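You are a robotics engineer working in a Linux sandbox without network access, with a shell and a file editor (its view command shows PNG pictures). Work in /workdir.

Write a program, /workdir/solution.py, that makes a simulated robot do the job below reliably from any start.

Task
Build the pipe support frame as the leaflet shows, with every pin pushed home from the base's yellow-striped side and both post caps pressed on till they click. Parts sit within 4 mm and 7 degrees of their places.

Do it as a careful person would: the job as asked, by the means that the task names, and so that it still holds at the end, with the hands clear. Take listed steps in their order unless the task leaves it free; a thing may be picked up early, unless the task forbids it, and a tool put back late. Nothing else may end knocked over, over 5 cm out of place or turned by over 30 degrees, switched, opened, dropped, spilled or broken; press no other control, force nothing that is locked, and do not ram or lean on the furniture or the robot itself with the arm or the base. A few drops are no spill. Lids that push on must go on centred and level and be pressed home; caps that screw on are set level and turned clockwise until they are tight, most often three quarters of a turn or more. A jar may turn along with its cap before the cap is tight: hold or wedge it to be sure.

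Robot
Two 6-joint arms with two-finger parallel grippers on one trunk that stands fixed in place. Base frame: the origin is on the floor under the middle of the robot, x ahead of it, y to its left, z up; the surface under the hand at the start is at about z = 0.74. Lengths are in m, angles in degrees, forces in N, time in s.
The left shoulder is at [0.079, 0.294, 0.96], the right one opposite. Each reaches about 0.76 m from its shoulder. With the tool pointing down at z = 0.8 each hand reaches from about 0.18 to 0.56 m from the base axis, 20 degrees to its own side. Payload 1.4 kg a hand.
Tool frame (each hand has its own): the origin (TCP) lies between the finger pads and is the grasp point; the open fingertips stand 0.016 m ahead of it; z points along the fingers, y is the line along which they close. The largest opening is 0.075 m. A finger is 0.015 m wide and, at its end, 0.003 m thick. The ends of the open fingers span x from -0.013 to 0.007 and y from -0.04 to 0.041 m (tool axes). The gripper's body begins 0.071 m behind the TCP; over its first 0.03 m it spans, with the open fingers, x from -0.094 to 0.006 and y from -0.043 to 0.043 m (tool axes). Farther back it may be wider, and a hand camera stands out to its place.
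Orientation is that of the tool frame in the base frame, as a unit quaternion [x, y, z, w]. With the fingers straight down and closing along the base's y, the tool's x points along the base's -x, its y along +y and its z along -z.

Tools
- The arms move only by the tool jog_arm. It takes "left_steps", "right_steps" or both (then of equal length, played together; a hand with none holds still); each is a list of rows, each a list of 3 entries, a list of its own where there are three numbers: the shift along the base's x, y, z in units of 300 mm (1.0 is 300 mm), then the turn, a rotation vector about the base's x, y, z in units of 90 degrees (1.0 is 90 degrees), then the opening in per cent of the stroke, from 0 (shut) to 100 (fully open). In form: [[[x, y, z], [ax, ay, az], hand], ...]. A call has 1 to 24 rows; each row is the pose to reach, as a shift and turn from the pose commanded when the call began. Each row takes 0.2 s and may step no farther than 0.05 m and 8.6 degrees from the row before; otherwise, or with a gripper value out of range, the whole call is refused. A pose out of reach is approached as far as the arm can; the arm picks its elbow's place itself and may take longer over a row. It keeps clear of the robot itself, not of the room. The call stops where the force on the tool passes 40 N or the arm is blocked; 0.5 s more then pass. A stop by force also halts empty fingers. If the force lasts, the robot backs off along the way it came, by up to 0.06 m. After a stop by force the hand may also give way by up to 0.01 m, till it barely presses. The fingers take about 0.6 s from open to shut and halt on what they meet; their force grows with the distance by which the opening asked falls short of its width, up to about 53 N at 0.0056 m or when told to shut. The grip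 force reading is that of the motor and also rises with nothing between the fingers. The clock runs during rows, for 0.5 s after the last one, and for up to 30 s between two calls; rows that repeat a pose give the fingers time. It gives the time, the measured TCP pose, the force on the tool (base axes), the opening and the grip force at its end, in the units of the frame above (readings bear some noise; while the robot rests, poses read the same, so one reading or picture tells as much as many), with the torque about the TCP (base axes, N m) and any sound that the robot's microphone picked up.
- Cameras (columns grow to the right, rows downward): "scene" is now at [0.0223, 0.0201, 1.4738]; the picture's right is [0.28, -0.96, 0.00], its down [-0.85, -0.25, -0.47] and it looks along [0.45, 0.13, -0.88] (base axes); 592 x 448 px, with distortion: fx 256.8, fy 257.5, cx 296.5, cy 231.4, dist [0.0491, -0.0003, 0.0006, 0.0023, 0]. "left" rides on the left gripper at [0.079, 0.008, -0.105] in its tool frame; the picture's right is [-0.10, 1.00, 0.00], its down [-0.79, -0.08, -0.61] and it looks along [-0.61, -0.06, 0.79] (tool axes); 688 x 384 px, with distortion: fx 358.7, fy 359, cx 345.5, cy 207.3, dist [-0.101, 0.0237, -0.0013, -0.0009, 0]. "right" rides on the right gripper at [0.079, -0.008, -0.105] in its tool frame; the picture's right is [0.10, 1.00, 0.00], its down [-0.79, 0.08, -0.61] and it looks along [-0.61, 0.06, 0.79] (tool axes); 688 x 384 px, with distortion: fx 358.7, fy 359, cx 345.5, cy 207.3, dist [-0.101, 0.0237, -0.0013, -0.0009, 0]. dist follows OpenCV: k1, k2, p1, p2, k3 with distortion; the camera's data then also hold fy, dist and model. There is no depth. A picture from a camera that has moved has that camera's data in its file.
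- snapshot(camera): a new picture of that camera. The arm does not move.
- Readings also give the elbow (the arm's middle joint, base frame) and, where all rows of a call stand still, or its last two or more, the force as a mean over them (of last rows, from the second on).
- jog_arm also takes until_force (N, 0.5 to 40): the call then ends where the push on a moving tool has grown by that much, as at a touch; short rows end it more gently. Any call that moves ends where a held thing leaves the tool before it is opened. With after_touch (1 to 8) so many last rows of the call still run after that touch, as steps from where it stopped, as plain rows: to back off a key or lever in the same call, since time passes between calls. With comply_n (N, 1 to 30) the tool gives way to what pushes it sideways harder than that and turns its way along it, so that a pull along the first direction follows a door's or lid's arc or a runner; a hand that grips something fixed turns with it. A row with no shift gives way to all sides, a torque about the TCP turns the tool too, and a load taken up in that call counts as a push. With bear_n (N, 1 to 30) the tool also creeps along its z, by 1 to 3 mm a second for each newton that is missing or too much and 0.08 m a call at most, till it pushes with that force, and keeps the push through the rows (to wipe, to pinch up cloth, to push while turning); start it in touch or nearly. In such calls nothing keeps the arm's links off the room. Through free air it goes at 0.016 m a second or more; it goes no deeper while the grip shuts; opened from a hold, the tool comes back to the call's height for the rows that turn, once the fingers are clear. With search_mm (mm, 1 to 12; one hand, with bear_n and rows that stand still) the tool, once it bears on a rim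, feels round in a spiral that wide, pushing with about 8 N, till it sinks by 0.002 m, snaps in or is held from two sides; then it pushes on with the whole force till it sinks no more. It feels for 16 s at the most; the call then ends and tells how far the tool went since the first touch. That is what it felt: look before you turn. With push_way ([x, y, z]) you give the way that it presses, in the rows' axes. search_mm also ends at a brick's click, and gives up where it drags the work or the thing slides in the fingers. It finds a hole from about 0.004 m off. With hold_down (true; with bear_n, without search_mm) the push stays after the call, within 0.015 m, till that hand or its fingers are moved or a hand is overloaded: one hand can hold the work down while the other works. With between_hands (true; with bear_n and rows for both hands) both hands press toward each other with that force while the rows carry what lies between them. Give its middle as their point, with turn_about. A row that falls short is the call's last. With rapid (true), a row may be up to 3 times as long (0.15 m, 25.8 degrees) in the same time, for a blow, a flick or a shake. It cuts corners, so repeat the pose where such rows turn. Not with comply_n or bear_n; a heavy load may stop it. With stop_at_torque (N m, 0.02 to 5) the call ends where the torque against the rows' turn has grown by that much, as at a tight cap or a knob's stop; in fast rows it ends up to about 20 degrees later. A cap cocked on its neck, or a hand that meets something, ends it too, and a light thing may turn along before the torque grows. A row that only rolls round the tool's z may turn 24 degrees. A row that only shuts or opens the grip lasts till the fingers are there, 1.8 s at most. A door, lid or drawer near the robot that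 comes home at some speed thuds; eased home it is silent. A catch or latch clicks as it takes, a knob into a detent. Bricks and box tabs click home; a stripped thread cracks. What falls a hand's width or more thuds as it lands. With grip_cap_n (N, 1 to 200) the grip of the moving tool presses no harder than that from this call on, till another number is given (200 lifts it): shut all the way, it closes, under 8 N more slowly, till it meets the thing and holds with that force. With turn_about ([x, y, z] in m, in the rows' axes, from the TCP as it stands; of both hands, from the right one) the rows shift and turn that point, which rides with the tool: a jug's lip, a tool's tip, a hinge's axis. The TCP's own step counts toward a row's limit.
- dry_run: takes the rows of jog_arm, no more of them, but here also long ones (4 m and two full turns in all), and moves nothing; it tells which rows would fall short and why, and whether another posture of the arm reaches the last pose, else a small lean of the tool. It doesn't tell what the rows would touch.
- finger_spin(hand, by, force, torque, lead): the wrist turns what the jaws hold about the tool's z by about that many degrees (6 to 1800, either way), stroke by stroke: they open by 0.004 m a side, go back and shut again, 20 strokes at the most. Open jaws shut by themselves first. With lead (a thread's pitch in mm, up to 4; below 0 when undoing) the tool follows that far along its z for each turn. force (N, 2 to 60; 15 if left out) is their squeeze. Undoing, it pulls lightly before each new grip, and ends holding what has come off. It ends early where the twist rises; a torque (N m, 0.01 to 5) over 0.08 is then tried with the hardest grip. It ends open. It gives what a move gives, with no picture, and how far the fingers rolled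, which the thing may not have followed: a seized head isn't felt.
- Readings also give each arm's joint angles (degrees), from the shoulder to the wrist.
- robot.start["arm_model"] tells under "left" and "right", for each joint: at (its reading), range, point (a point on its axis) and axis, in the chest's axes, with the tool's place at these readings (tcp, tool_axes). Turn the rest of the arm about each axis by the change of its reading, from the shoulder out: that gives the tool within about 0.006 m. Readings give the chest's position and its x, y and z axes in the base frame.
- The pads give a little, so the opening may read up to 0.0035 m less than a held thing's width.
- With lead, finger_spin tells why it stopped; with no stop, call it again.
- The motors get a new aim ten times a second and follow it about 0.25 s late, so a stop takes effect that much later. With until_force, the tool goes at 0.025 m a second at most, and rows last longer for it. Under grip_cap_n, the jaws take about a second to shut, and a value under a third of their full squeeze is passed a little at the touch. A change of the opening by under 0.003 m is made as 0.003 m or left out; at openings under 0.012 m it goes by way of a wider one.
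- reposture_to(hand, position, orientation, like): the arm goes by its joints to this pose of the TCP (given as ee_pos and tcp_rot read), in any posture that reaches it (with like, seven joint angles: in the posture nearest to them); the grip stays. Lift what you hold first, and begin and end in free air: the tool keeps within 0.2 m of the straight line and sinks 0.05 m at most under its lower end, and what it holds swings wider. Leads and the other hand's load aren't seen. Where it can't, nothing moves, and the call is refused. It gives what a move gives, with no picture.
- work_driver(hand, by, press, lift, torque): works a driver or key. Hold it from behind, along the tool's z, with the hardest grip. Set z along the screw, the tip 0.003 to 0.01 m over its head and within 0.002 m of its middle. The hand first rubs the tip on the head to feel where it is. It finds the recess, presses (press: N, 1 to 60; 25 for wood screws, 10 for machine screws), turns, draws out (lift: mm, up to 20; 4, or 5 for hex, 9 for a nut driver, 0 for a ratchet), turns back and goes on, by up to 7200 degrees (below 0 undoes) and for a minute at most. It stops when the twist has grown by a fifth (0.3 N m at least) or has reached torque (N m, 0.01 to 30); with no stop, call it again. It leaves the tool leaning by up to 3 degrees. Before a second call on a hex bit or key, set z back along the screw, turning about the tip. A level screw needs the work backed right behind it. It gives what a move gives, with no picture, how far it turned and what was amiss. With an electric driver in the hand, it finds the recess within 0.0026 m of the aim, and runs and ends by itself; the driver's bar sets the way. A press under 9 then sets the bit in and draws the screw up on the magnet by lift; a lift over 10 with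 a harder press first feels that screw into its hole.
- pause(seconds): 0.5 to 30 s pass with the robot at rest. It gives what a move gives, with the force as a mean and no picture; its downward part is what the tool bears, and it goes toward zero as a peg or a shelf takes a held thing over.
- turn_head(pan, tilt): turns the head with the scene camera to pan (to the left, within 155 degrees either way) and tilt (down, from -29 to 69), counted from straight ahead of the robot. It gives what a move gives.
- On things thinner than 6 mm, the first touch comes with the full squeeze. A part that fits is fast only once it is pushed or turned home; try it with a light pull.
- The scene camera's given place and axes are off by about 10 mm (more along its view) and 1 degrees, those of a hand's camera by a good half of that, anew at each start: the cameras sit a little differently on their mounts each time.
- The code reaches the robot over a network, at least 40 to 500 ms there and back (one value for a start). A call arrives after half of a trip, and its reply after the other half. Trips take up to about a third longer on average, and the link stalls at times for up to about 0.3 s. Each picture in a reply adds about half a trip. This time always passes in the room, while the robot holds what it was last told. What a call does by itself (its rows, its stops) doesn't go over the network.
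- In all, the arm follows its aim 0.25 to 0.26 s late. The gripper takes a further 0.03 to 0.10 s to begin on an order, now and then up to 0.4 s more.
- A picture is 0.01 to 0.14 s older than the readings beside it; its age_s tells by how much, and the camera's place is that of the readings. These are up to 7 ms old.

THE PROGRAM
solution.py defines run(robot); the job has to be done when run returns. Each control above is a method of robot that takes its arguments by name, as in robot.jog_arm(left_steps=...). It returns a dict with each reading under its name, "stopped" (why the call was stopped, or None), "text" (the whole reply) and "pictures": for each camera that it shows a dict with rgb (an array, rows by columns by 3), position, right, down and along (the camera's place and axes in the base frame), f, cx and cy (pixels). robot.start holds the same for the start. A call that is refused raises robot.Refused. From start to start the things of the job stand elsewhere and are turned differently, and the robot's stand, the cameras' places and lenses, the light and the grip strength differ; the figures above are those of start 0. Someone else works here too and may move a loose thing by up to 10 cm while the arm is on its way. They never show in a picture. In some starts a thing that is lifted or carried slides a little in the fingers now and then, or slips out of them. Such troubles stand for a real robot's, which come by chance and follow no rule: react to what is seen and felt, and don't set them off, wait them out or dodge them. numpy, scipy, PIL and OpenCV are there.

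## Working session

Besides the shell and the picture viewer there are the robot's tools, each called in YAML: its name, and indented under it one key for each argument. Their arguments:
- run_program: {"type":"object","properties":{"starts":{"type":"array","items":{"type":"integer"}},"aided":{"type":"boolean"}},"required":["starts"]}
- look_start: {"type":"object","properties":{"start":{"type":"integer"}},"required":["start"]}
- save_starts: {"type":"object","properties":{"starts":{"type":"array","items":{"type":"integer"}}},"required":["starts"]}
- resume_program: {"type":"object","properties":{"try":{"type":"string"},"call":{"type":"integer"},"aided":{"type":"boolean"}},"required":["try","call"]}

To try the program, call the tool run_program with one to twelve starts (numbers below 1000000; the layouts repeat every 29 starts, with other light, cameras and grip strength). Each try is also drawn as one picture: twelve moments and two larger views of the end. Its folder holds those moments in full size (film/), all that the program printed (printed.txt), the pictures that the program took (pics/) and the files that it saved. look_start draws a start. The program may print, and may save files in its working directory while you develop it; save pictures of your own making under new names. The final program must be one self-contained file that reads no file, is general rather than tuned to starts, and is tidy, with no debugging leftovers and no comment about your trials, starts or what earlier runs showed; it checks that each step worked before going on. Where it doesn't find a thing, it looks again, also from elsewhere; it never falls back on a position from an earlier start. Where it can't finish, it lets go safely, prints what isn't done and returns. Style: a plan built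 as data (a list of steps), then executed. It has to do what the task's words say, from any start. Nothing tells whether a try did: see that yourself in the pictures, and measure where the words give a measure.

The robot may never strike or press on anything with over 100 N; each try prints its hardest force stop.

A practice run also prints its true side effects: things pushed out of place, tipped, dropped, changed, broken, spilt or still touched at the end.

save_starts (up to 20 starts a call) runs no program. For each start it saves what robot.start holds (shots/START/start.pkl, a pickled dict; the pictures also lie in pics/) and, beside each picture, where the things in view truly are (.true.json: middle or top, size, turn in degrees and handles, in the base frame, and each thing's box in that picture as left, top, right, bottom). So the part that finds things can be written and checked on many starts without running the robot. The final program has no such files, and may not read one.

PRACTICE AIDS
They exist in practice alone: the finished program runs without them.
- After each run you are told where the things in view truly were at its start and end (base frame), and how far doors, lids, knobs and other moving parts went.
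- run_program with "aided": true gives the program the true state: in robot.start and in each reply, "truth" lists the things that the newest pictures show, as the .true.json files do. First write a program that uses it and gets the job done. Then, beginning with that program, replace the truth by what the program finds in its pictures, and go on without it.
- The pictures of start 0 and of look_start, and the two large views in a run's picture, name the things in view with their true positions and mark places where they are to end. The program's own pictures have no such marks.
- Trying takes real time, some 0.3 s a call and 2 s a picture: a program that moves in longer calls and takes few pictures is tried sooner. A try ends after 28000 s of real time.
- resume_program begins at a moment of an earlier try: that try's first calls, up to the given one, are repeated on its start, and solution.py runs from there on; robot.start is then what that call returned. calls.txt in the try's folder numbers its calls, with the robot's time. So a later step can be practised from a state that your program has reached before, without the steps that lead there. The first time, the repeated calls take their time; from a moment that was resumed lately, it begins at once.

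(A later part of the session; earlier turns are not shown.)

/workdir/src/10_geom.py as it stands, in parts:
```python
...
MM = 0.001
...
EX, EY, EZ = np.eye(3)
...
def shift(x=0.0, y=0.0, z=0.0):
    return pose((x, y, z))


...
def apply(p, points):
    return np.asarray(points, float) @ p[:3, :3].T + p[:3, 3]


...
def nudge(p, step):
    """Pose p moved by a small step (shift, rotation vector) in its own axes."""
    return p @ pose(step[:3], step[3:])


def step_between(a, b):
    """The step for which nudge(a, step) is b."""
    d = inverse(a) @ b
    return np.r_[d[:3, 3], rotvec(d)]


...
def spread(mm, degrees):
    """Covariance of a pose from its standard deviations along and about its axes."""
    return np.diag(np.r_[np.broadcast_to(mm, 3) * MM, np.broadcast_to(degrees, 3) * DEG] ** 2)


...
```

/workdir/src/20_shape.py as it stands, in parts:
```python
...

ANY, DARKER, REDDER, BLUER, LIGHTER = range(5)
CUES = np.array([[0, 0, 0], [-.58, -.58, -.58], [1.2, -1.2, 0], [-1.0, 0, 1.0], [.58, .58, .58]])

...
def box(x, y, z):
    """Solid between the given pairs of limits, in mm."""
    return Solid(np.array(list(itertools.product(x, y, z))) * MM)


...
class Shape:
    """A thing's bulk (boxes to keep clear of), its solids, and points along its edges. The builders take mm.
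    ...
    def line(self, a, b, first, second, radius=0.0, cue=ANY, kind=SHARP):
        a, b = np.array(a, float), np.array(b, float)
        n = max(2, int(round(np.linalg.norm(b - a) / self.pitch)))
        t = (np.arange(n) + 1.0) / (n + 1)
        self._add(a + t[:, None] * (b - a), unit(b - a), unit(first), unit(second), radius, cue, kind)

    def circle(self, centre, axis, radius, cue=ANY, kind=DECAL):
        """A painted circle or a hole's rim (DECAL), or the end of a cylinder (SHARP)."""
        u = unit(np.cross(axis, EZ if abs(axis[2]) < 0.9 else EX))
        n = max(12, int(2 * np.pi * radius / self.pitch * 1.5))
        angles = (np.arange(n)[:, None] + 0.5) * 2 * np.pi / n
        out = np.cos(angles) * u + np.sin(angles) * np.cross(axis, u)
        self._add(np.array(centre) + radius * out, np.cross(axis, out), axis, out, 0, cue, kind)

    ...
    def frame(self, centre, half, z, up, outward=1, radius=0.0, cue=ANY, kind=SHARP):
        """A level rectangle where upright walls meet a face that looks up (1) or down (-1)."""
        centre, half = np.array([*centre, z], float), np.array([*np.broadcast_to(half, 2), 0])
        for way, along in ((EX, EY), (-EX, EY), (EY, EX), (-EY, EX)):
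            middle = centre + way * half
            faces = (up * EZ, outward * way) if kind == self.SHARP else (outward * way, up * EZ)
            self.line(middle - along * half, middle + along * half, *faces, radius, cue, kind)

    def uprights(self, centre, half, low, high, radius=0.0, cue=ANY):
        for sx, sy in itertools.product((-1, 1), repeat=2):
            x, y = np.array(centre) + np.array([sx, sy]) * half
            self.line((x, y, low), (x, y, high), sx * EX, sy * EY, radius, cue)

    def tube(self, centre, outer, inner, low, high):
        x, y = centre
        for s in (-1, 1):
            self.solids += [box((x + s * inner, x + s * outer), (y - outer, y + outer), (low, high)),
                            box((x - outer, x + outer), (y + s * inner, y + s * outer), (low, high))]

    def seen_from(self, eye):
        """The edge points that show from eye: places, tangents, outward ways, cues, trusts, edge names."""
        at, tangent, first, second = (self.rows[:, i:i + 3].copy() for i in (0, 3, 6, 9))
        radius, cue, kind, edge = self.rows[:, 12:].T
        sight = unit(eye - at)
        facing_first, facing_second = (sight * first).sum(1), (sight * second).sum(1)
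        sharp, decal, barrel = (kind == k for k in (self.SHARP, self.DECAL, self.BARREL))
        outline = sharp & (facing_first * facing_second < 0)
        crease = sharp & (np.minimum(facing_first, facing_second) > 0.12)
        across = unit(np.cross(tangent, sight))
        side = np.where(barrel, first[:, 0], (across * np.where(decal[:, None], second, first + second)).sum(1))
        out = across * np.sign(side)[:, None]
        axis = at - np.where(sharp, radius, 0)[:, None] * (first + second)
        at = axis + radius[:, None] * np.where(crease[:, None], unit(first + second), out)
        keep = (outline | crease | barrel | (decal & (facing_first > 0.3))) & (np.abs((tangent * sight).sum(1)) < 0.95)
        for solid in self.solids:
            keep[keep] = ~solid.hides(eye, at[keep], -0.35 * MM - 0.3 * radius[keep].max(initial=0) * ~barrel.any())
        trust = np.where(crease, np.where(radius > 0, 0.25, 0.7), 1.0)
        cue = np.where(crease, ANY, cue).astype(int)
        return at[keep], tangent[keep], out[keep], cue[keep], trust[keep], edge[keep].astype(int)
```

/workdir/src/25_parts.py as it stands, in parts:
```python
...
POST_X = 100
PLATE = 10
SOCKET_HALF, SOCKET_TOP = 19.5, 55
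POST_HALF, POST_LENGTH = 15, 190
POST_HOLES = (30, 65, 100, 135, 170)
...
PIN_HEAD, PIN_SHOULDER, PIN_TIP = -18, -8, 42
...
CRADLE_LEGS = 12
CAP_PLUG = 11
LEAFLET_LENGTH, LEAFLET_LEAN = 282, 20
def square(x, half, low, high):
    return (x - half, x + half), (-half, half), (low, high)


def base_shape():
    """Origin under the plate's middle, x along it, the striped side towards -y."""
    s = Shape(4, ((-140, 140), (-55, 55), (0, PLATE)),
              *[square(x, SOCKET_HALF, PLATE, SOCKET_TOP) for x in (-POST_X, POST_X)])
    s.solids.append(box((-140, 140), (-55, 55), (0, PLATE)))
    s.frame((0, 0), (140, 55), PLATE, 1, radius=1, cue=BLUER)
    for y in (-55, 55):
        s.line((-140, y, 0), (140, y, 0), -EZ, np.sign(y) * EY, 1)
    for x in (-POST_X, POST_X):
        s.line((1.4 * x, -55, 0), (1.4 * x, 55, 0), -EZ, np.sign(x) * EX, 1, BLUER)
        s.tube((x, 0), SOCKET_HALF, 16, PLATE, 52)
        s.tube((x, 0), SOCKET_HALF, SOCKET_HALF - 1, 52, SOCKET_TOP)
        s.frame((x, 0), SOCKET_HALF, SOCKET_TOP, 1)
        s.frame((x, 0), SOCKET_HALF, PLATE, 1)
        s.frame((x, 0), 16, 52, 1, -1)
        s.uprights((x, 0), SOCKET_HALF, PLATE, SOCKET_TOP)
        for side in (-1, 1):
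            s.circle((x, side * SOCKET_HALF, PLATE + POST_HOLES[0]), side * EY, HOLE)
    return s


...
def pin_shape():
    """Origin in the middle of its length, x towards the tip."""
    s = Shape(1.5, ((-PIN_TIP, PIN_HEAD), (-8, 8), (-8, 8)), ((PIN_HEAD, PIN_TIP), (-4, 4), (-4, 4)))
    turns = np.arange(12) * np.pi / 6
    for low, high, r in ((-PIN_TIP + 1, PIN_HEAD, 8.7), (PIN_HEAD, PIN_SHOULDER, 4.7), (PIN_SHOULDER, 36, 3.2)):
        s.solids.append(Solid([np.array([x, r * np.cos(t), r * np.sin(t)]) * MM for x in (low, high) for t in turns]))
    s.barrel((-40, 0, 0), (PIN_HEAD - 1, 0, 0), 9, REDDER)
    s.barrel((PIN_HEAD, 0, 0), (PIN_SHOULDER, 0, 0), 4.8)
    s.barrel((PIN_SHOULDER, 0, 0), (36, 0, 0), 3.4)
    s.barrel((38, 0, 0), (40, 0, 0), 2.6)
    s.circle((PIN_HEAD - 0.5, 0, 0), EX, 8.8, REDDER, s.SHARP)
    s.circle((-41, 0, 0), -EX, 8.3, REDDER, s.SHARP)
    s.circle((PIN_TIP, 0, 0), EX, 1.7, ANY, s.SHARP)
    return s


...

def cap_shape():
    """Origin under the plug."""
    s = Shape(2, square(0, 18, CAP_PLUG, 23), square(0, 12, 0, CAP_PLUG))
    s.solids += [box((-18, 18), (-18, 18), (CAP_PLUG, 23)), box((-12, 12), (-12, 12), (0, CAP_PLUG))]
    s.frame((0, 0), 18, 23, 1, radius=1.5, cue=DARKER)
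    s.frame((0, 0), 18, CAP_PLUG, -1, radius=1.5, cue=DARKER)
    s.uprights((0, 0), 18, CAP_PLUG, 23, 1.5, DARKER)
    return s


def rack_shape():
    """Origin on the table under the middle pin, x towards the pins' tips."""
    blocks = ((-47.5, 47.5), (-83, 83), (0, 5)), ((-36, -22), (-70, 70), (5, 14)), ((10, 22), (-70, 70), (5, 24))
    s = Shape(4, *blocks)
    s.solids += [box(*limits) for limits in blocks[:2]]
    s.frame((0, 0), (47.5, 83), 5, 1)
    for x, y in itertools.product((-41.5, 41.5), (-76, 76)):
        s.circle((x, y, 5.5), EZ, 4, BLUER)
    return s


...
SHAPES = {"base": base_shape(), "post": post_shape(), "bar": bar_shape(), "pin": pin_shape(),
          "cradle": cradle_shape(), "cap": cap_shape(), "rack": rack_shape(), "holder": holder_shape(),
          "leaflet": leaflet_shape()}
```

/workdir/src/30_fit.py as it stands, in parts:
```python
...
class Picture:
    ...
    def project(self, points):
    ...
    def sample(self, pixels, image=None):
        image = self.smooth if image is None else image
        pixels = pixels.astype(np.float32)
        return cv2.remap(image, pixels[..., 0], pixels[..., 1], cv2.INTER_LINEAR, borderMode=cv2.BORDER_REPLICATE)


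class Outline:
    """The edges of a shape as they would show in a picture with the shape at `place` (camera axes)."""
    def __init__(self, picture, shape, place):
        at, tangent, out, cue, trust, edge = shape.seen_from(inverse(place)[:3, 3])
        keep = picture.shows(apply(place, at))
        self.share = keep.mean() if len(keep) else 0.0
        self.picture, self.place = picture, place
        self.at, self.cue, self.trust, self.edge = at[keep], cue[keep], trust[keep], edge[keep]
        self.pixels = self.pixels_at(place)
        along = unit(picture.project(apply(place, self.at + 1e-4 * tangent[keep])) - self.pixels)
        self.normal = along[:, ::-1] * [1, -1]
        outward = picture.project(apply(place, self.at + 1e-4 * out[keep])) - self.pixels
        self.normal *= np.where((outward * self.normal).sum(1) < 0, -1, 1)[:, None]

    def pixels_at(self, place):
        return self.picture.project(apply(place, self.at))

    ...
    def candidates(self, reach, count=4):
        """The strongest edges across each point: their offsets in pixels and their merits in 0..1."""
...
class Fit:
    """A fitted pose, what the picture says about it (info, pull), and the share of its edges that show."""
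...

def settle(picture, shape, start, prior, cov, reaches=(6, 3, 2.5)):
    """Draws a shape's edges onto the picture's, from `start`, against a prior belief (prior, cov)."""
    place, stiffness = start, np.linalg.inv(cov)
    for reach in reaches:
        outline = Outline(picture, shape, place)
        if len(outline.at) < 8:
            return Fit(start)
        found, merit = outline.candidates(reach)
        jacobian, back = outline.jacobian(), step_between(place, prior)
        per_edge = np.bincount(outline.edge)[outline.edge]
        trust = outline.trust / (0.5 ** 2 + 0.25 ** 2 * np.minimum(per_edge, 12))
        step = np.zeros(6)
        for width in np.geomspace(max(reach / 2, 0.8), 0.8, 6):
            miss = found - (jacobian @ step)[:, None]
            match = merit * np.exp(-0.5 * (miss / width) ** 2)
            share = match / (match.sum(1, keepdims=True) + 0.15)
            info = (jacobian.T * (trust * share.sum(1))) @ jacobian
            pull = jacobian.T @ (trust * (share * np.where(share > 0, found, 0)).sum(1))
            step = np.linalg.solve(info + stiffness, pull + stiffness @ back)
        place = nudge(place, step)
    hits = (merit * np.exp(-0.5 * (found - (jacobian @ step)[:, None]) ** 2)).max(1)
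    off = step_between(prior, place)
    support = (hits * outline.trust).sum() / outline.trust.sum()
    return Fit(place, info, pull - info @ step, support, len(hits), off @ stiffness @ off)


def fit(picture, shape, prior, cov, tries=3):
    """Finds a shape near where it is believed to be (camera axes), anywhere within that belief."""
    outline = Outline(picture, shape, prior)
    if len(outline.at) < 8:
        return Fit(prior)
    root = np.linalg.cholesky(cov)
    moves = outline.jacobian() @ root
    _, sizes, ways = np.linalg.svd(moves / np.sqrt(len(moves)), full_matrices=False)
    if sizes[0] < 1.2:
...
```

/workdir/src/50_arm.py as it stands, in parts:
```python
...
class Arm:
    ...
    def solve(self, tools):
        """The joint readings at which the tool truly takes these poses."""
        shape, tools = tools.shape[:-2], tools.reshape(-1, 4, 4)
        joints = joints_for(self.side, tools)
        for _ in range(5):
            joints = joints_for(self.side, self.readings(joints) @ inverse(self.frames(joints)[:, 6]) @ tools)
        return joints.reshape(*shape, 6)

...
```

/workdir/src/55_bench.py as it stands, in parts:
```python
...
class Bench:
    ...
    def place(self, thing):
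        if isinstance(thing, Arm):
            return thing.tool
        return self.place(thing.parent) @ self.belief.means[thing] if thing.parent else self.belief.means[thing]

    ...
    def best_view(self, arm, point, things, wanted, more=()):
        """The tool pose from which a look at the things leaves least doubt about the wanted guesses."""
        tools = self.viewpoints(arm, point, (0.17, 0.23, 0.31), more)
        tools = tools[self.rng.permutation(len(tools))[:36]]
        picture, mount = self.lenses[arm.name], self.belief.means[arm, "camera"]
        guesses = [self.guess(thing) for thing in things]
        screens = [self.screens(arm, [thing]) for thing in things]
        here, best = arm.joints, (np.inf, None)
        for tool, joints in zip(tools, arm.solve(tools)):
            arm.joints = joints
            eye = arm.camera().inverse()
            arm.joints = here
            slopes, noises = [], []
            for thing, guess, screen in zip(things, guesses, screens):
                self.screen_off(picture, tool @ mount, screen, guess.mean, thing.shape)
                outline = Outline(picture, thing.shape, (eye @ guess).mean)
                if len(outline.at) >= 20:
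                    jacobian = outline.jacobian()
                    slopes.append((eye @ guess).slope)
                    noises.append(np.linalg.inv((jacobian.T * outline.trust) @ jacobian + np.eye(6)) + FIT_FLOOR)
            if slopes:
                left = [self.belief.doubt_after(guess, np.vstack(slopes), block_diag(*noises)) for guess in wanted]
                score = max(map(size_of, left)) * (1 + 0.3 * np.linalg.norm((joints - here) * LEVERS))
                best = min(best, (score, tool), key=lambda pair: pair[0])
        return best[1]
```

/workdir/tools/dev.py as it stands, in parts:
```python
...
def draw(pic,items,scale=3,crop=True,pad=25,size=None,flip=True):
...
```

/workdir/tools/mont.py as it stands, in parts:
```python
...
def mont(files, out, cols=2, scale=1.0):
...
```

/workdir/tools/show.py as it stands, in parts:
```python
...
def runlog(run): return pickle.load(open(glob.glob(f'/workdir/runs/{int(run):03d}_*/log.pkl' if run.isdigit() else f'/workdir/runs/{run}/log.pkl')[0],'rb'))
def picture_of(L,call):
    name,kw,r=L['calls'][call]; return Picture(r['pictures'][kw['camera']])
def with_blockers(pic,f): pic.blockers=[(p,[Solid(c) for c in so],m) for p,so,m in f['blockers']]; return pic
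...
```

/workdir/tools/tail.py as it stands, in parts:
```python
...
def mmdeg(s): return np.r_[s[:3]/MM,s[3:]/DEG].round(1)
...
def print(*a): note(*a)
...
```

View /workdir/view/b.png

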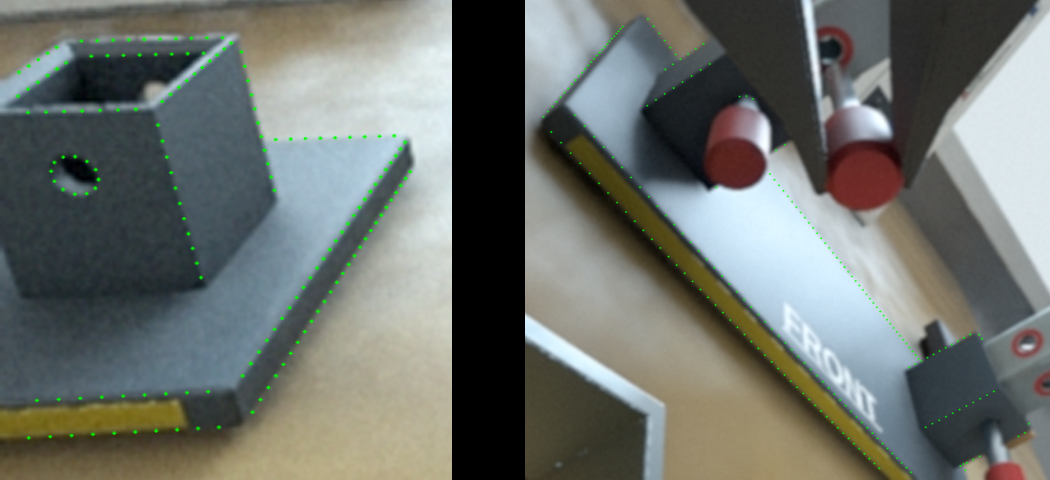

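View /workdir/view/c.png

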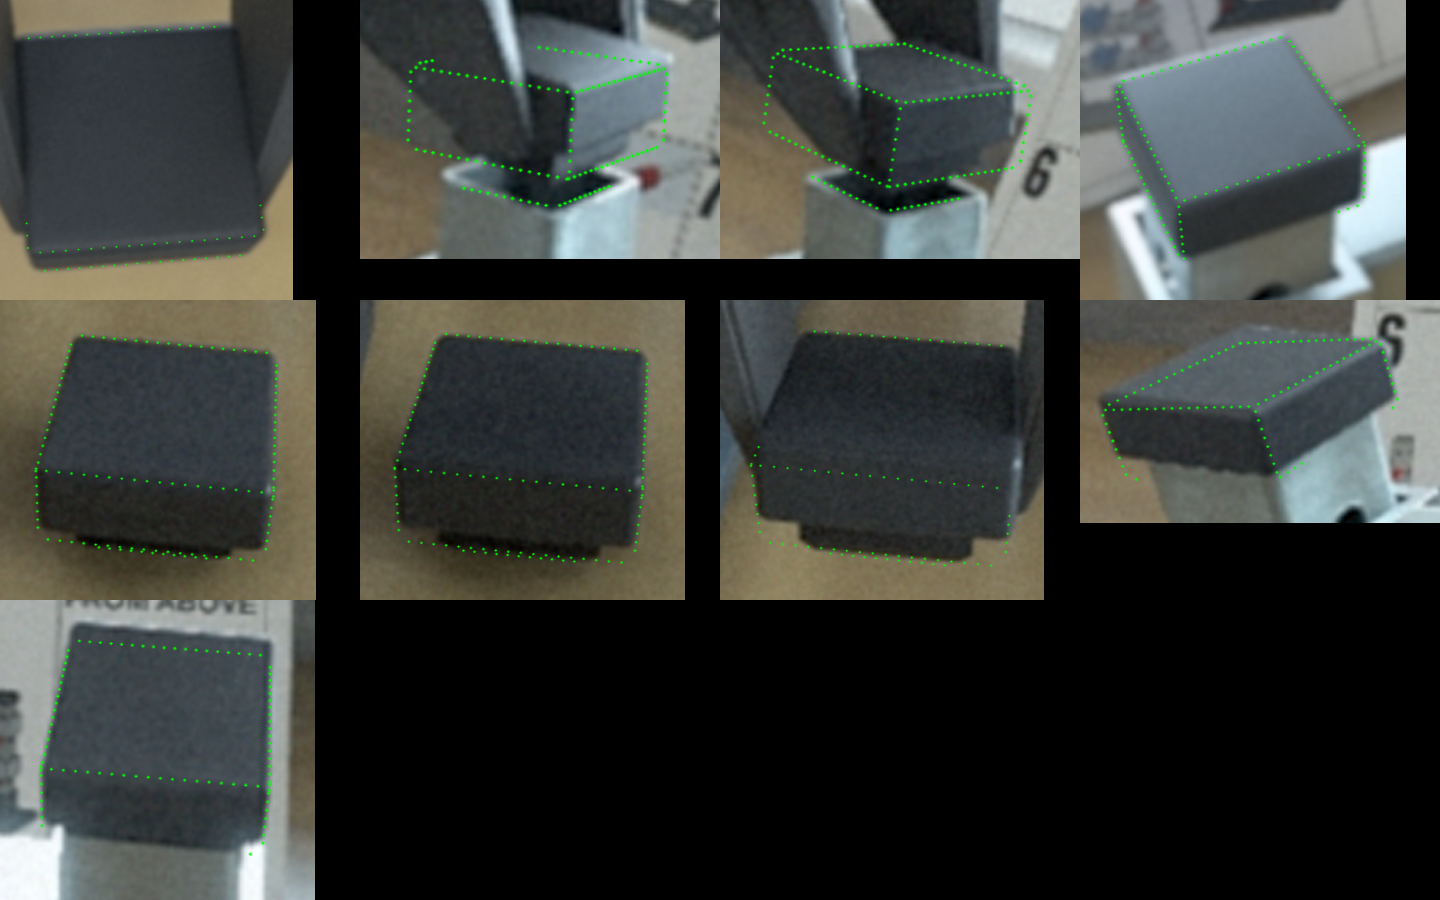

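View /workdir/view/a.png

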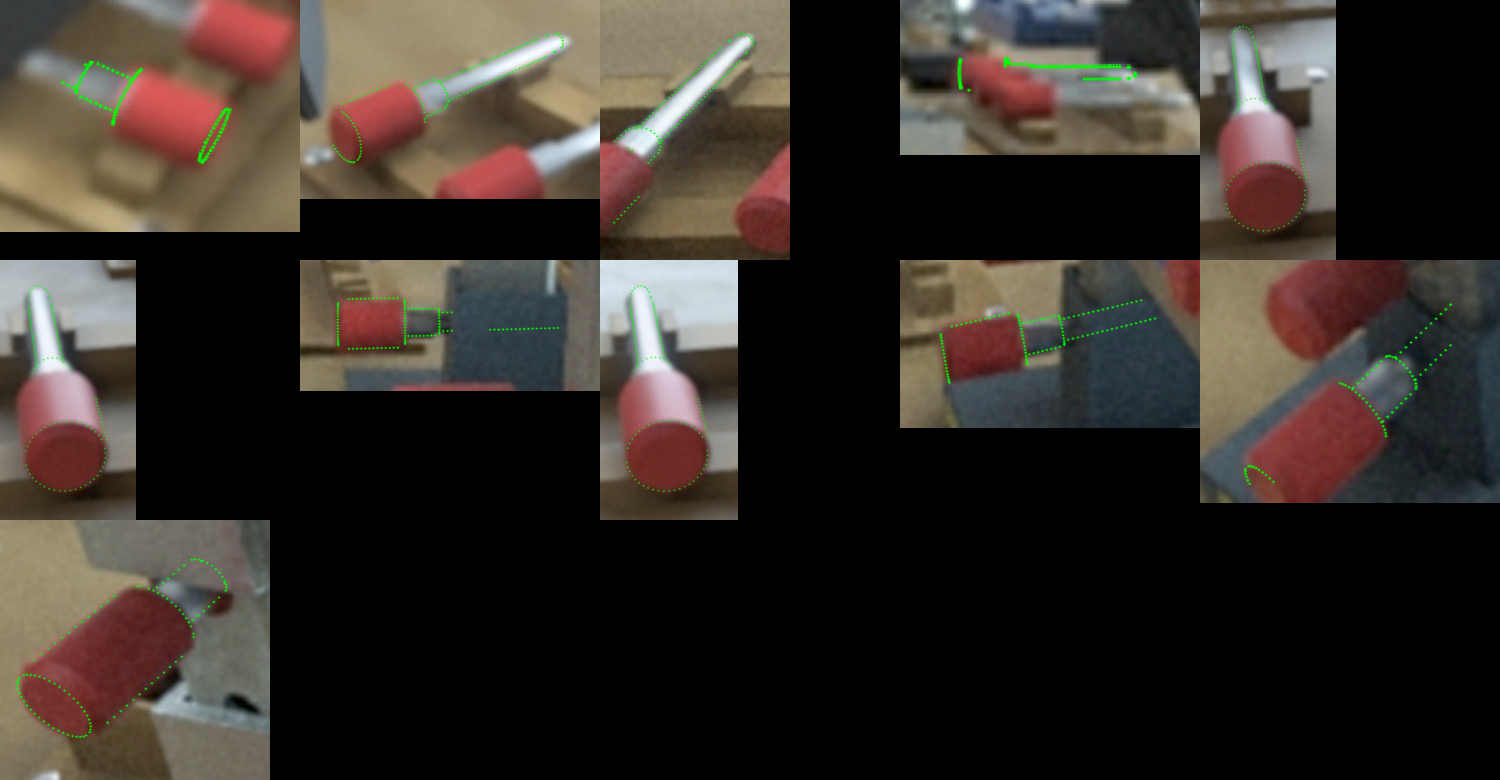

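```bash
cd /workdir && export OMP_NUM_THREADS=1 OPENBLAS_NUM_THREADS=1 && cat > tools/dims4.py <<'E'
from show import *
L=runlog('10'); ims=[]
def mk(z,p,q):
    s=Shape(1.5); s.solids+=[box((-18,18),(-18,18),(z,23)),box((-p,p),(-p,p),(0,z))]
    s.frame((0,0),18,23,1,radius=1.5,cue=DARKER); s.frame((0,0),18,z,-1,radius=1.5,cue=DARKER); s.uprights((0,0),18,z,23,1.5,DARKER)
    s.frame((0,0),q,0,-1,cue=DARKER); s.uprights((0,0),p,0,z,0,DARKER); return s
for c in (613,641,650,655,658,660):
    f=[f for f in L['fits'] if f['call']==c-1 and f['kind']=='cap'][0]; pic=picture_of(L,c-1)
    if c==650: nominal=f['prior']
    pr=f['place'] if c<650 else nominal if c<658 else f['prior']
    with_blockers(pic,f); sh=mk(11,12,12)
    g=fit(pic,sh,pr,spread(1,1) if c<658 else spread(4,4),5)
    print(c,round(g.support,2),mmdeg(step_between(pr,g.place)))
    ims.append(draw(pic,[(sh,g.place)],size=(500,420),scale=6,pad=14))
mont(ims,'/workdir/view/a.png',3,1)
E
python tools/dims4.py
```

```text
613 0.56 [-1.2   0.66 -1.35  0.11  3.11  0.22]
641 0.66 [-0.83 -0.06 -0.44  0.02 -0.61  0.03]
650 0.54 [ 2.36  1.07  0.63  0.02  1.55 -0.22]
655 0.32 [ 1.9   1.05 -1.33  1.16  1.38  1.17]
658 0.41 [10.43 -1.15  4.33 -1.27  1.01  2.49]
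660 0.35 [ 1.74  0.86  5.2  -5.38  9.26  0.19]
```

View /workdir/view/a.png

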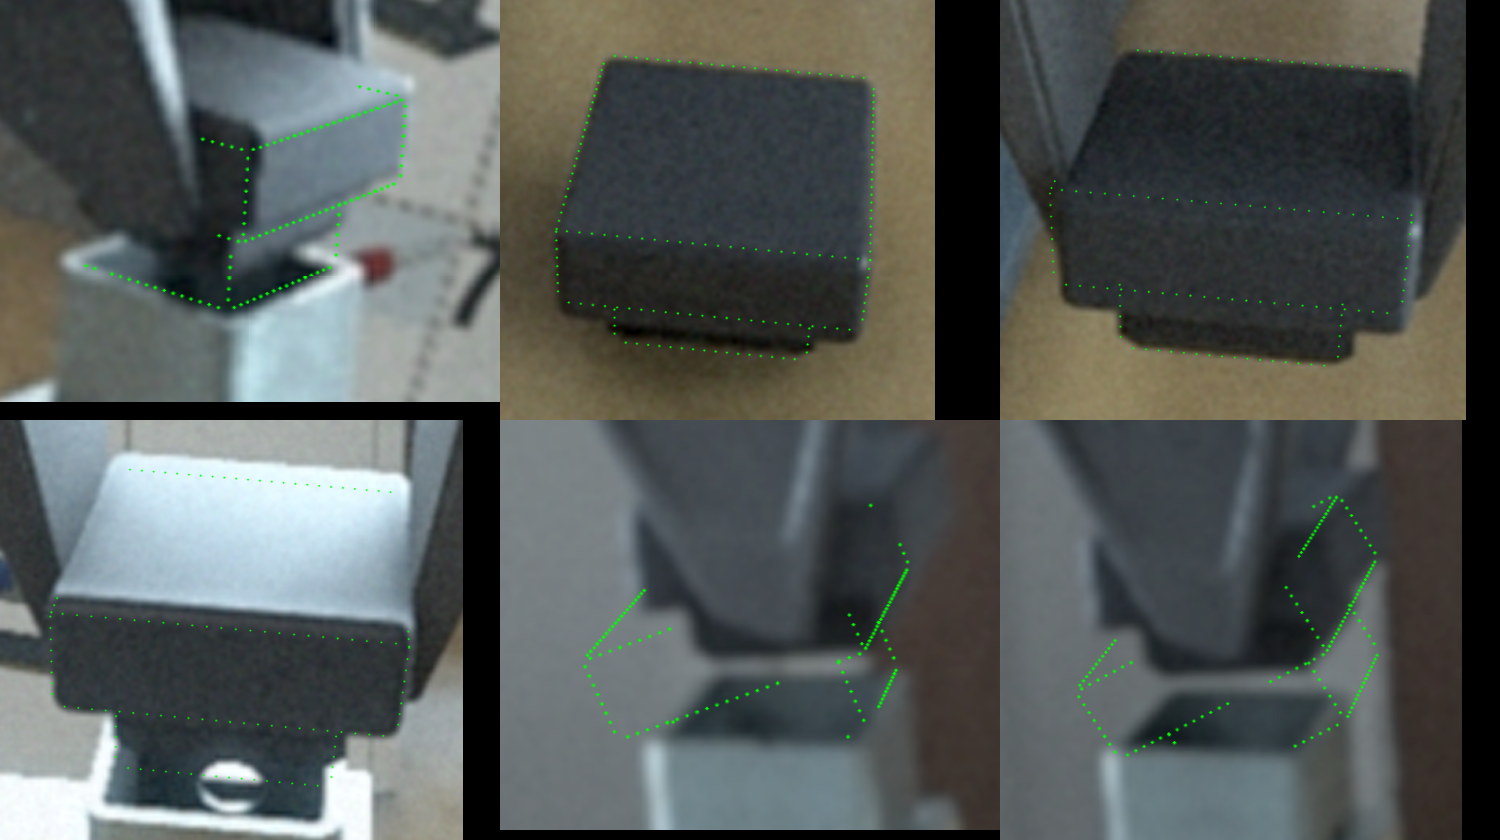

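```bash
cd /workdir && export OMP_NUM_THREADS=1 OPENBLAS_NUM_THREADS=1 && python - <<'E'
import re
p='src/20_shape.py'; s=open(p).read()
s=s.replace('''ANY, DARKER, REDDER, BLUER, LIGHTER = range(5)
CUES = np.array([[0, 0, 0], [-.58, -.58, -.58], [1.2, -1.2, 0], [-1.0, 0, 1.0], [.58, .58, .58]])''','''ANY, DARKER, REDDER, BLUER, YELLOWER = range(5)
CUES = np.array([[0, 0, 0], [-.58, -.58, -.58], [1.2, -1.2, 0], [-1.0, 0, 1.0], [.6, .6, -1.2]])''')
s=s.replace('''    def circle(self, centre, axis, radius, cue=ANY, kind=DECAL):''','''    def circle(self, centre, axis, radius, cue=ANY, kind=DECAL, rounding=0.0):''')
s=s.replace('''np.cross(axis, out), axis, out, 0, cue, kind)''','''np.cross(axis, out), axis, out, rounding, cue, kind)''')
s=s.replace('''        trust = np.where(crease, np.where(radius > 0, 0.25, 0.7), 1.0)
        cue = np.where(crease, ANY, cue).astype(int)
        return at[keep], tangent[keep], out[keep], cue[keep], trust[keep], edge[keep].astype(int)''','''        trust = np.where(crease, np.where(radius > 0, 0.25, 0.7), 1.0)
        cue = np.where(crease, ANY, cue).astype(int)
        return at[keep], tangent[keep], out[keep], cue[keep], trust[keep], edge[keep].astype(int)''')
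open(p,'w').write(s)
p='src/25_parts.py'; s=open(p).read()
s=s.replace('PLATE = 10','PLATE = 12').replace('19.5, 55\nPOST','19.5, 57\nPOST').replace('CAP_PLUG = 11','CAP_PLUG, CAP_HEIGHT = 9, 23')
s=s.replace('PLATE, 52)','PLATE, 54)').replace('- 1, 52, SOCKET_TOP','- 1, 54, SOCKET_TOP').replace('s.frame((x, 0), 16, 52, 1, -1)','s.frame((x, 0), 16, 54.3, 1, -1)')
s=s.replace('''    s.circle((PIN_HEAD - 0.5, 0, 0), EX, 8.8, REDDER, s.SHARP)
    s.circle((-41, 0, 0), -EX, 8.3, REDDER, s.SHARP)''','''    s.circle((PIN_HEAD, 0, 0), EX, 9, REDDER, s.SHARP, 1.2)
    s.circle((-PIN_TIP, 0, 0), -EX, 9, REDDER, s.SHARP, 1.2)''')
s=s.replace('((-PIN_TIP + 1, PIN_HEAD, 8.7),','((-PIN_TIP + 0.6, PIN_HEAD - 0.6, 8.3),')
i=s.index('def cap_shape'); j=s.index('def rack_shape')
s=s[:i]+'''def cap_shape():
    """Origin under the plug."""
    s = Shape(2, square(0, 18, CAP_PLUG, CAP_HEIGHT), square(0, 12.5, 0, CAP_PLUG))
    s.solids += [box(*square(0, 17.6, CAP_PLUG + 0.4, CAP_HEIGHT - 0.4)), box(*square(0, 12, 0.5, CAP_PLUG))]
    s.frame((0, 0), 18, CAP_HEIGHT, 1, radius=1.5)
    s.frame((0, 0), 18, CAP_PLUG, -1, radius=1.5, cue=DARKER)
    s.uprights((0, 0), 18, CAP_PLUG, CAP_HEIGHT, 1.5, DARKER)
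    s.frame((0, 0), 12.5, 0, -1, radius=2, cue=DARKER)
    s.uprights((0, 0), 12.5, 1, CAP_PLUG, 0, DARKER)
    return s


'''+s[j:]
open(p,'w').write(s)
E
cat > tools/t1.py <<'E'
from show import *
L=runlog('10'); ims=[]
for f in [f for f in L['fits'] if f['kind']=='base' and f['eye'] and f['points']>240 and f['support']>.6][:40:5]:
    pic=with_blockers(picture_of(L,f['call']),f); sh=SHAPES['base']
    g=fit(pic,sh,f['place']@shift(z=-.002),spread(1,.3))
    X,Z=np.meshgrid(np.arange(-150,150,.2),np.arange(18,-6,-.2))
    P=np.stack([X,np.full_like(X,-55),Z],-1)*MM
    im=pic.sample(pic.project(P@g.place[:3,:3].T+g.place[:3,3]),pic.rgb)[:,:,::-1].copy(); im=(255*(im/255.)**.7).astype(np.uint8)
    for z in(0,12): im[int((18-z)*5),::10]=(0,255,0)
    for x in(-140,-125,125,140): im[::6,int((x+150)*5)]=(0,255,0)
    print(f['call'],round(f['support'],2),round(g.support,2)); ims.append(im)
mont(ims,'/workdir/view/a.png',1,1)
E
python tools/t1.py
```

```text
8 0.71 0.69
29 0.78 0.65
146 0.63 0.5
206 0.66 0.59
297 0.66 0.6
477 0.74 0.66
```

View /workdir/view/a.png

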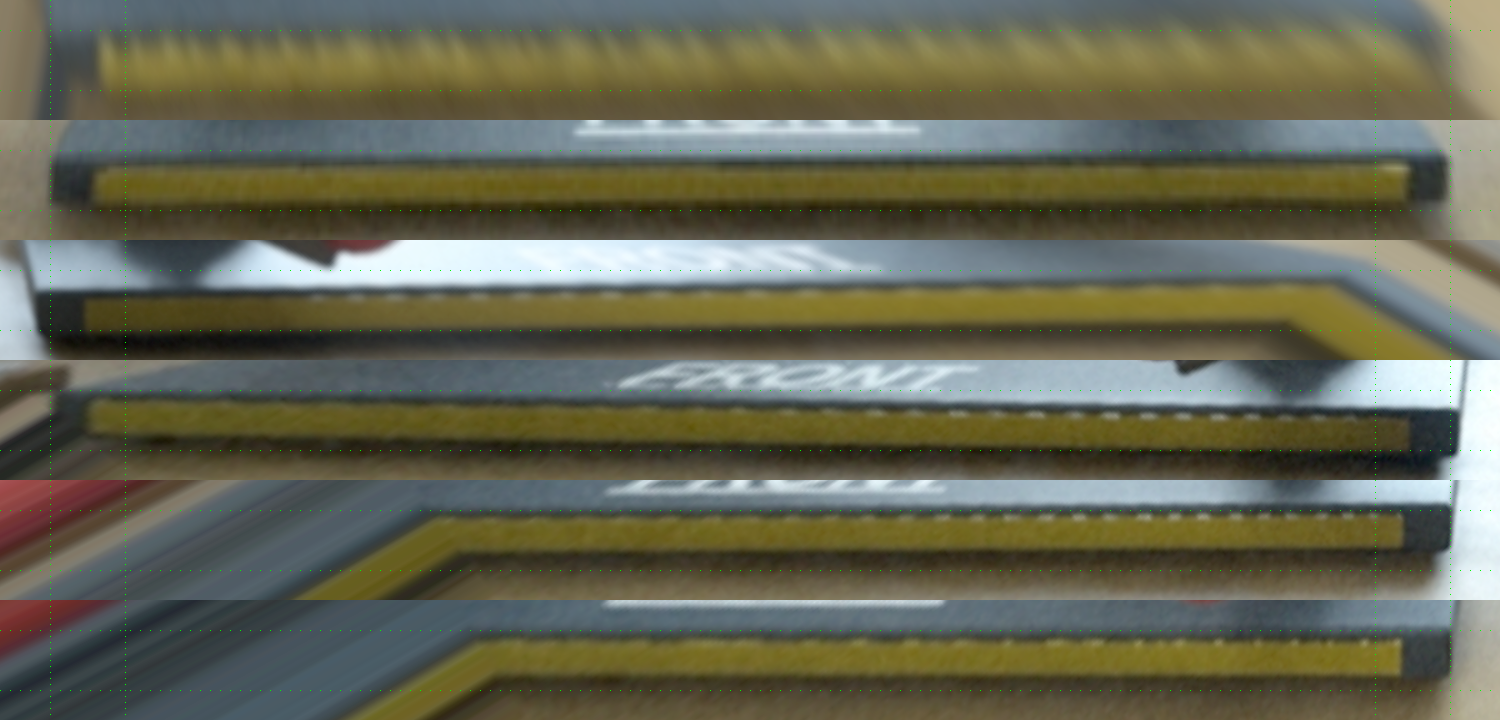

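```bash
cd /workdir && export OMP_NUM_THREADS=1 OPENBLAS_NUM_THREADS=1 && python - <<'E'
p='src/25_parts.py'; s=open(p).read()
i=s.index('    s.solids.append(box((-140, 140), (-55, 55), (0, PLATE)))'); j=s.index('        s.tube((x, 0), SOCKET_HALF, 16')
s=s[:i]+'''    s.solids.append(box((-140, 140), (-55, 55), (2, PLATE)))
    s.frame((0, 0), (140, 55), PLATE, 1, radius=0.5)
    s.line((-140, 55, 2), (140, 55, 2), -EZ, EY, 0.5, BLUER)
    for way in (-1, 1):
        s.line((-131, -55.5, 7 + 3.5 * way), (131, -55.5, 7 + 3.5 * way), -EY, way * EZ, 0, YELLOWER, s.DECAL)
        s.line((131 * way, -55.5, 3.5), (131 * way, -55.5, 10.5), -EY, way * EX, 0, YELLOWER, s.DECAL)
    for x in (-POST_X, POST_X):
        s.line((1.4 * x, -55, 2), (1.4 * x, 55, 2), -EZ, np.sign(x) * EX, 0.5, BLUER)
'''+s[j:]
open(p,'w').write(s)
p='src/30_fit.py'; s=open(p).read()
i=s.index('def settle('); j=s.index('def fit(')
s=s[:i]+'''def settle(picture, shape, start, prior, cov, reaches=(6, 3, 2.5)):
    """Draws a shape's edges onto the picture's, from `start`, against a prior belief (prior, cov).

    Blur and glare make outlines swell or shrink, so a seventh unknown stands for that.
    """
    place = start
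    for reach in reaches:
        outline = Outline(picture, shape, place)
        if len(outline.at) < 8:
            return Fit(start)
        found, merit = outline.candidates(reach)
        jacobian = np.column_stack([outline.jacobian(), outline.trust == 1])
        stiffness = np.linalg.inv(block_diag(cov, outline.flaw.mean()))
        back, step = np.r_[step_between(place, prior), 0], np.zeros(7)
        for width in np.geomspace(max(reach / 2, 0.8), 0.8, 6):
            match = merit * np.exp(-0.5 * ((found - (jacobian @ step)[:, None]) / width) ** 2)
            share = match / (match.sum(1, keepdims=True) + 0.15)
            info = (jacobian.T * (outline.weight * share.sum(1))) @ jacobian
            pull = jacobian.T @ (outline.weight * (share * np.where(share > 0, found, 0)).sum(1))
            step = np.linalg.solve(info + stiffness, pull + stiffness @ back)
        place = nudge(place, step[:6])
    hits = (merit * np.exp(-0.5 * (found - (jacobian @ step)[:, None]) ** 2)).max(1)
    off = step_between(prior, place)
    swell = info[:6, 6] / (info[6, 6] + stiffness[6, 6])
    info, pull = info[:6, :6] - np.outer(swell, info[6, :6]), pull[:6] - swell * pull[6]
    return Fit(place, info, pull - info @ step[:6], np.average(hits, weights=outline.trust), len(hits),
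               off @ stiffness[:6, :6] @ off)


'''+s[j:]
s=s.replace('''        self.normal *= np.where((outward * self.normal).sum(1) < 0, -1, 1)[:, None]
''','''        self.normal *= np.where((outward * self.normal).sum(1) < 0, -1, 1)[:, None]
        self.flaw = 0.25 ** 2 + (0.15 * MM * picture.focal[0] / apply(place, self.at)[:, 2]) ** 2
        self.weight = self.trust / (0.5 ** 2 + self.flaw * np.bincount(self.edge)[self.edge] / 2)
''')
open(p,'w').write(s)
p='src/55_bench.py'; s=open(p).read()
s=s.replace('(jacobian.T * outline.trust) @ jacobian','(jacobian.T * outline.weight) @ jacobian')
open(p,'w').write(s)
E
cat > tools/t2.py <<'E'
from show import *
L=runlog('10'); nominal={}
for f in L['fits']:
    if f['held'] and not f['wide'] and f['kind'] in sys.argv[1:]:
        pic=with_blockers(picture_of(L,f['call']),f); k=f['kind']
        own=np.linalg.norm(f['prior'][:3,3])<.2 and np.abs(f['prior'][0,3])<.03
        if own and f['call']-nominal.get('c',-99)>30: nominal=dict(c=f['call'],p=f['prior'])
        pr=nominal['p'] if own else f['prior']
        g=fit(pic,SHAPES[k],pr,spread(2,1.5)); sd=np.sqrt(np.diag(np.linalg.inv(g.info+np.linalg.inv(spread(2,1.5)))))
        print(f['call']+1,k,'own' if own else 'obs',g.points,f"{f['support']:.2f} -> {g.support:.2f}",mmdeg(step_between(pr,g.place)).round(1),mmdeg(sd).round(1))
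E
python tools/t1.py; python tools/t2.py pin cap
```

```text
8 0.71 0.67
29 0.78 0.84
146 0.63 0.8
206 0.66 0.82
297 0.66 0.73
477 0.74 0.79
142 pin own 68 0.60 -> 0.56 [ 0.4  0.9  0.1 -0.   0.2  1.2] [1.6 0.3 0.7 1.5 0.5 0.5]
145 pin own 94 0.61 -> 0.58 [ 0.5  0.2  0.2  0.  -0.1  0.4] [1.5 0.2 0.7 1.5 0.4 0.3]
147 pin own 83 0.65 -> 0.61 [ 0.   0.6  1.4  0.  -1.4  0.7] [1.5 0.2 0.7 1.5 0.4 0.4]
182 pin own 50 0.58 -> 0.50 [ 0.7 -0.4  0.4 -0.  -0.2 -0.1] [1.6 0.3 0.6 1.5 0.4 0.4]
185 pin own 52 0.60 -> 0.54 [ 0.9 -0.3  0.2  0.   0.1 -0.3] [1.6 0.3 0.6 1.5 0.4 0.4]
187 pin own 51 0.59 -> 0.58 [ 0.7  0.4 -1.1 -0.   2.   0.6] [1.6 0.3 0.6 1.5 0.4 0.4]
200 pin own 51 0.62 -> 0.57 [0.9 0.6 0.  0.  0.1 0.8] [1.6 0.3 0.6 1.5 0.4 0.4]
207 pin own 51 0.61 -> 0.56 [ 0.9  0.5 -0.7 -0.   1.3  0.7] [1.6 0.3 0.6 1.5 0.4 0.4]
237 pin own 80 0.66 -> 0.67 [ 0.3  0.2  0.  -0.  -0.2  0.5] [1.5 0.2 0.7 1.5 0.4 0.4]
240 pin own 79 0.49 -> 0.54 [-0.4  0.8  1.1  0.  -0.9  1.3] [1.6 0.2 0.7 1.5 0.5 0.4]
242 pin own 73 0.52 -> 0.62 [ 0.1  0.4 -0.3  0.   0.9  0.6] [1.6 0.2 0.7 1.5 0.4 0.4]
255 pin own 80 0.53 -> 0.62 [ 0.2 -1.4 -0.8 -0.   0.3 -2.1] [1.6 0.2 1.1 1.5 1.2 0.4]
260 pin own 67 0.54 -> 0.56 [ 0.5  2.8 -1.5  0.   1.2  3.6] [1.5 0.3 0.9 1.5 1.1 0.6]
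292 pin own 74 0.64 -> 0.64 [ 0.1 -0.2  0.7 -0.  -1.5 -0.2] [1.6 0.2 0.7 1.5 0.4 0.4]
296 pin own 57 0.65 -> 0.64 [-0.1  0.5 -0.9 -0.   0.2  0.5] [1.6 0.2 0.6 1.5 0.4 0.3]
298 pin own 52 0.63 -> 0.61 [ 0.   0.4 -0.9 -0.   0.2  0.3] [1.6 0.9 1.  1.5 1.2 1.3]
419 pin own 89 0.66 -> 0.68 [ 0.5 -0.1 -0.1 -0.  -0.8  0. ] [1.5 0.2 0.7 1.5 0.4 0.3]
422 pin own 104 0.52 -> 0.55 [-0.4 -0.5  0.3 -0.  -1.3 -0.7] [1.5 0.2 0.7 1.5 0.4 0.3]
425 pin own 90 0.55 -> 0.57 [-0.5 -0.6 -0.1 -0.  -0.6 -0.7] [1.5 0.2 0.7 1.5 0.4 0.3]
438 pin own 78 0.52 -> 0.64 [-0.3 -0.8 -0.7 -0.   0.3 -1.6] [1.6 0.2 1.1 1.5 1.2 0.4]
441 pin own 77 0.55 -> 0.60 [-0.2 -0.9 -0.9 -0.   0.4 -1.4] [1.6 0.2 1.1 1.5 1.2 0.4]
472 pin own 105 0.67 -> 0.71 [ 0.7  0.1 -0.8  0.   0.   0.1] [1.6 0.2 0.7 1.5 0.4 0.3]
476 pin own 112 0.57 -> 0.51 [-0.5  1.  -0.2  0.1 -0.7  0.4] [1.5 0.2 0.7 1.5 0.4 0.3]
478 pin own 109 0.47 -> 0.55 [-0.1  1.2 -0.8  0.  -0.1  1.3] [1.5 0.2 0.7 1.5 0.4 0.3]
603 cap own 59 0.89 -> 0.89 [ 1.8 -0.8 -1.1  0.5  0.6 -0.1] [0.5 0.6 1.  1.3 1.  0.6]
607 cap own 62 0.66 -> 0.77 [ 1.  -0.1  2.1  0.4 -0.5 -0.1] [0.4 0.5 1.  1.3 1.1 0.7]
610 cap own 61 0.76 -> 0.83 [ 1.3 -0.2  1.9  0.2 -0.8  0.1] [0.4 0.5 1.  1.3 1.1 0.6]
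613 cap obs 82 0.65 -> 0.59 [-0.  -1.4  0.7  0.9 -1.1  1.2] [1.  1.6 0.7 0.7 1.  0.7]
615 cap obs 91 0.38 -> 0.48 [-1.   1.  -2.2  0.2  0.7  0.9] [1.3 1.2 0.6 0.9 0.7 1. ]
617 cap obs 70 0.39 -> 0.42 [-0.8  0.3 -3.2 -0.5  1.1  1.6] [1.2 1.4 0.6 1.  0.9 0.9]
650 cap own 89 0.62 -> 0.68 [ 2.7 -0.   0.2 -1.5  0.3 -2. ] [1.  0.3 0.6 0.5 0.5 0.8]
653 cap own 92 0.33 -> 0.62 [1.6 0.3 1.  0.1 1.1 0. ] [1.  0.3 0.6 0.5 0.5 0.9]
655 cap own 92 0.36 -> 0.60 [ 1.8  0.2  0.9 -0.   1.  -0.1] [1.  0.3 0.6 0.5 0.5 0.9]
658 cap obs 121 0.12 -> 0.16 [ 4.2  2.  -3.   0.6 -1.   0.2] [0.7 1.7 0.5 1.  0.9 1. ]
660 cap obs 122 0.11 -> 0.17 [ 2.2  2.9 -2.5  1.3 -1.9 -1.3] [0.8 1.7 0.5 0.9 1.  1. ]
662 cap obs 112 0.11 -> 0.19 [-0.5  1.4 -2.7  1.  -2.  -2.6] [0.9 1.6 0.4 0.8 1.  0.9]
```

```bash
cd /workdir && export OMP_NUM_THREADS=1 OPENBLAS_NUM_THREADS=1 && cat > tools/t3.py <<'E'
from show import *
L=runlog('10'); ims=[]
for c in map(int,sys.argv[1:]):
    f=[f for f in L['fits'] if f['call']==c-1 and f['held']][0]; pic=with_blockers(picture_of(L,c-1),f)
    n=[g for g in L['fits'] if c-40<g['call']<c and g['held']][0]
    g=fit(pic,SHAPES['pin'],n['prior'],spread(2,1.5))
    o=Outline(pic,SHAPES['pin'],g.place); lo=o.pixels.min(0).astype(int)-12; hi=o.pixels.max(0).astype(int)+12; S=4.5
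    im=cv2.resize(pic.rgb[lo[1]:hi[1],lo[0]:hi[0],::-1],None,fx=S,fy=S,interpolation=cv2.INTER_CUBIC); im=(255*(im/255.)**.7).astype(np.uint8)
    found,merit=o.candidates(2.5); h=(merit*np.exp(-.5*found**2)).max(1)
    for p,k in zip(o.pixels,h): cv2.circle(im,tuple(int(v) for v in (p-lo+.5)*S),1,(0,255,0) if k>.5 else (255,0,255),-1)
    im=im[::-1,::-1].copy(); cv2.putText(im,str(c),(3,14),0,.5,(0,255,255)); ims.append(im)
mont(ims,'/workdir/view/a.png',5,1)
E
python tools/t3.py 142 145 147 182 187 237 240 242 472 476
```

```text
Traceback (most recent call last):
  File "/workdir/tools/t3.py", line 8, in <module>
    im=cv2.resize(pic.rgb[lo[1]:hi[1],lo[0]:hi[0],::-1],None,fx=S,fy=S,interpolation=cv2.INTER_CUBIC); im=(255*(im/255.)**.7).astype(np.uint8)
cv2.error: OpenCV(4.12.0) /io/opencv/modules/imgproc/src/resize.cpp:4208: error: (-215:Assertion failed) !ssize.empty() in function 'resize'
```

View /workdir/view/a.png

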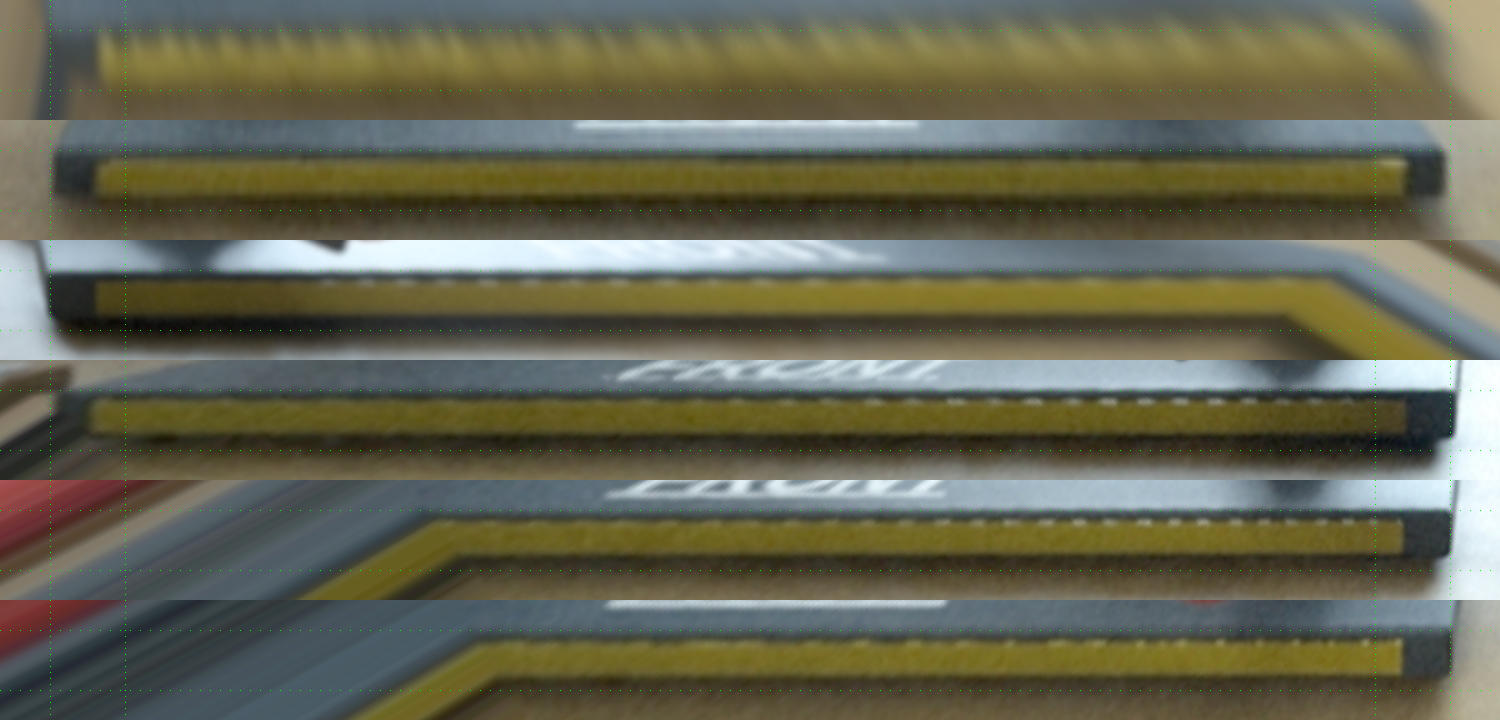

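```bash
cd /workdir && export OMP_NUM_THREADS=1 OPENBLAS_NUM_THREADS=1 && sed -i "s/if c-40<g\['call'\]<c and g\['held'\]/if c-20<g['call']<c and g['held'] and g['kind']=='pin'/" tools/t3.py && python tools/t3.py 142 145 147 182 187 237 240 242 472 476
```

```text
(no output)
```

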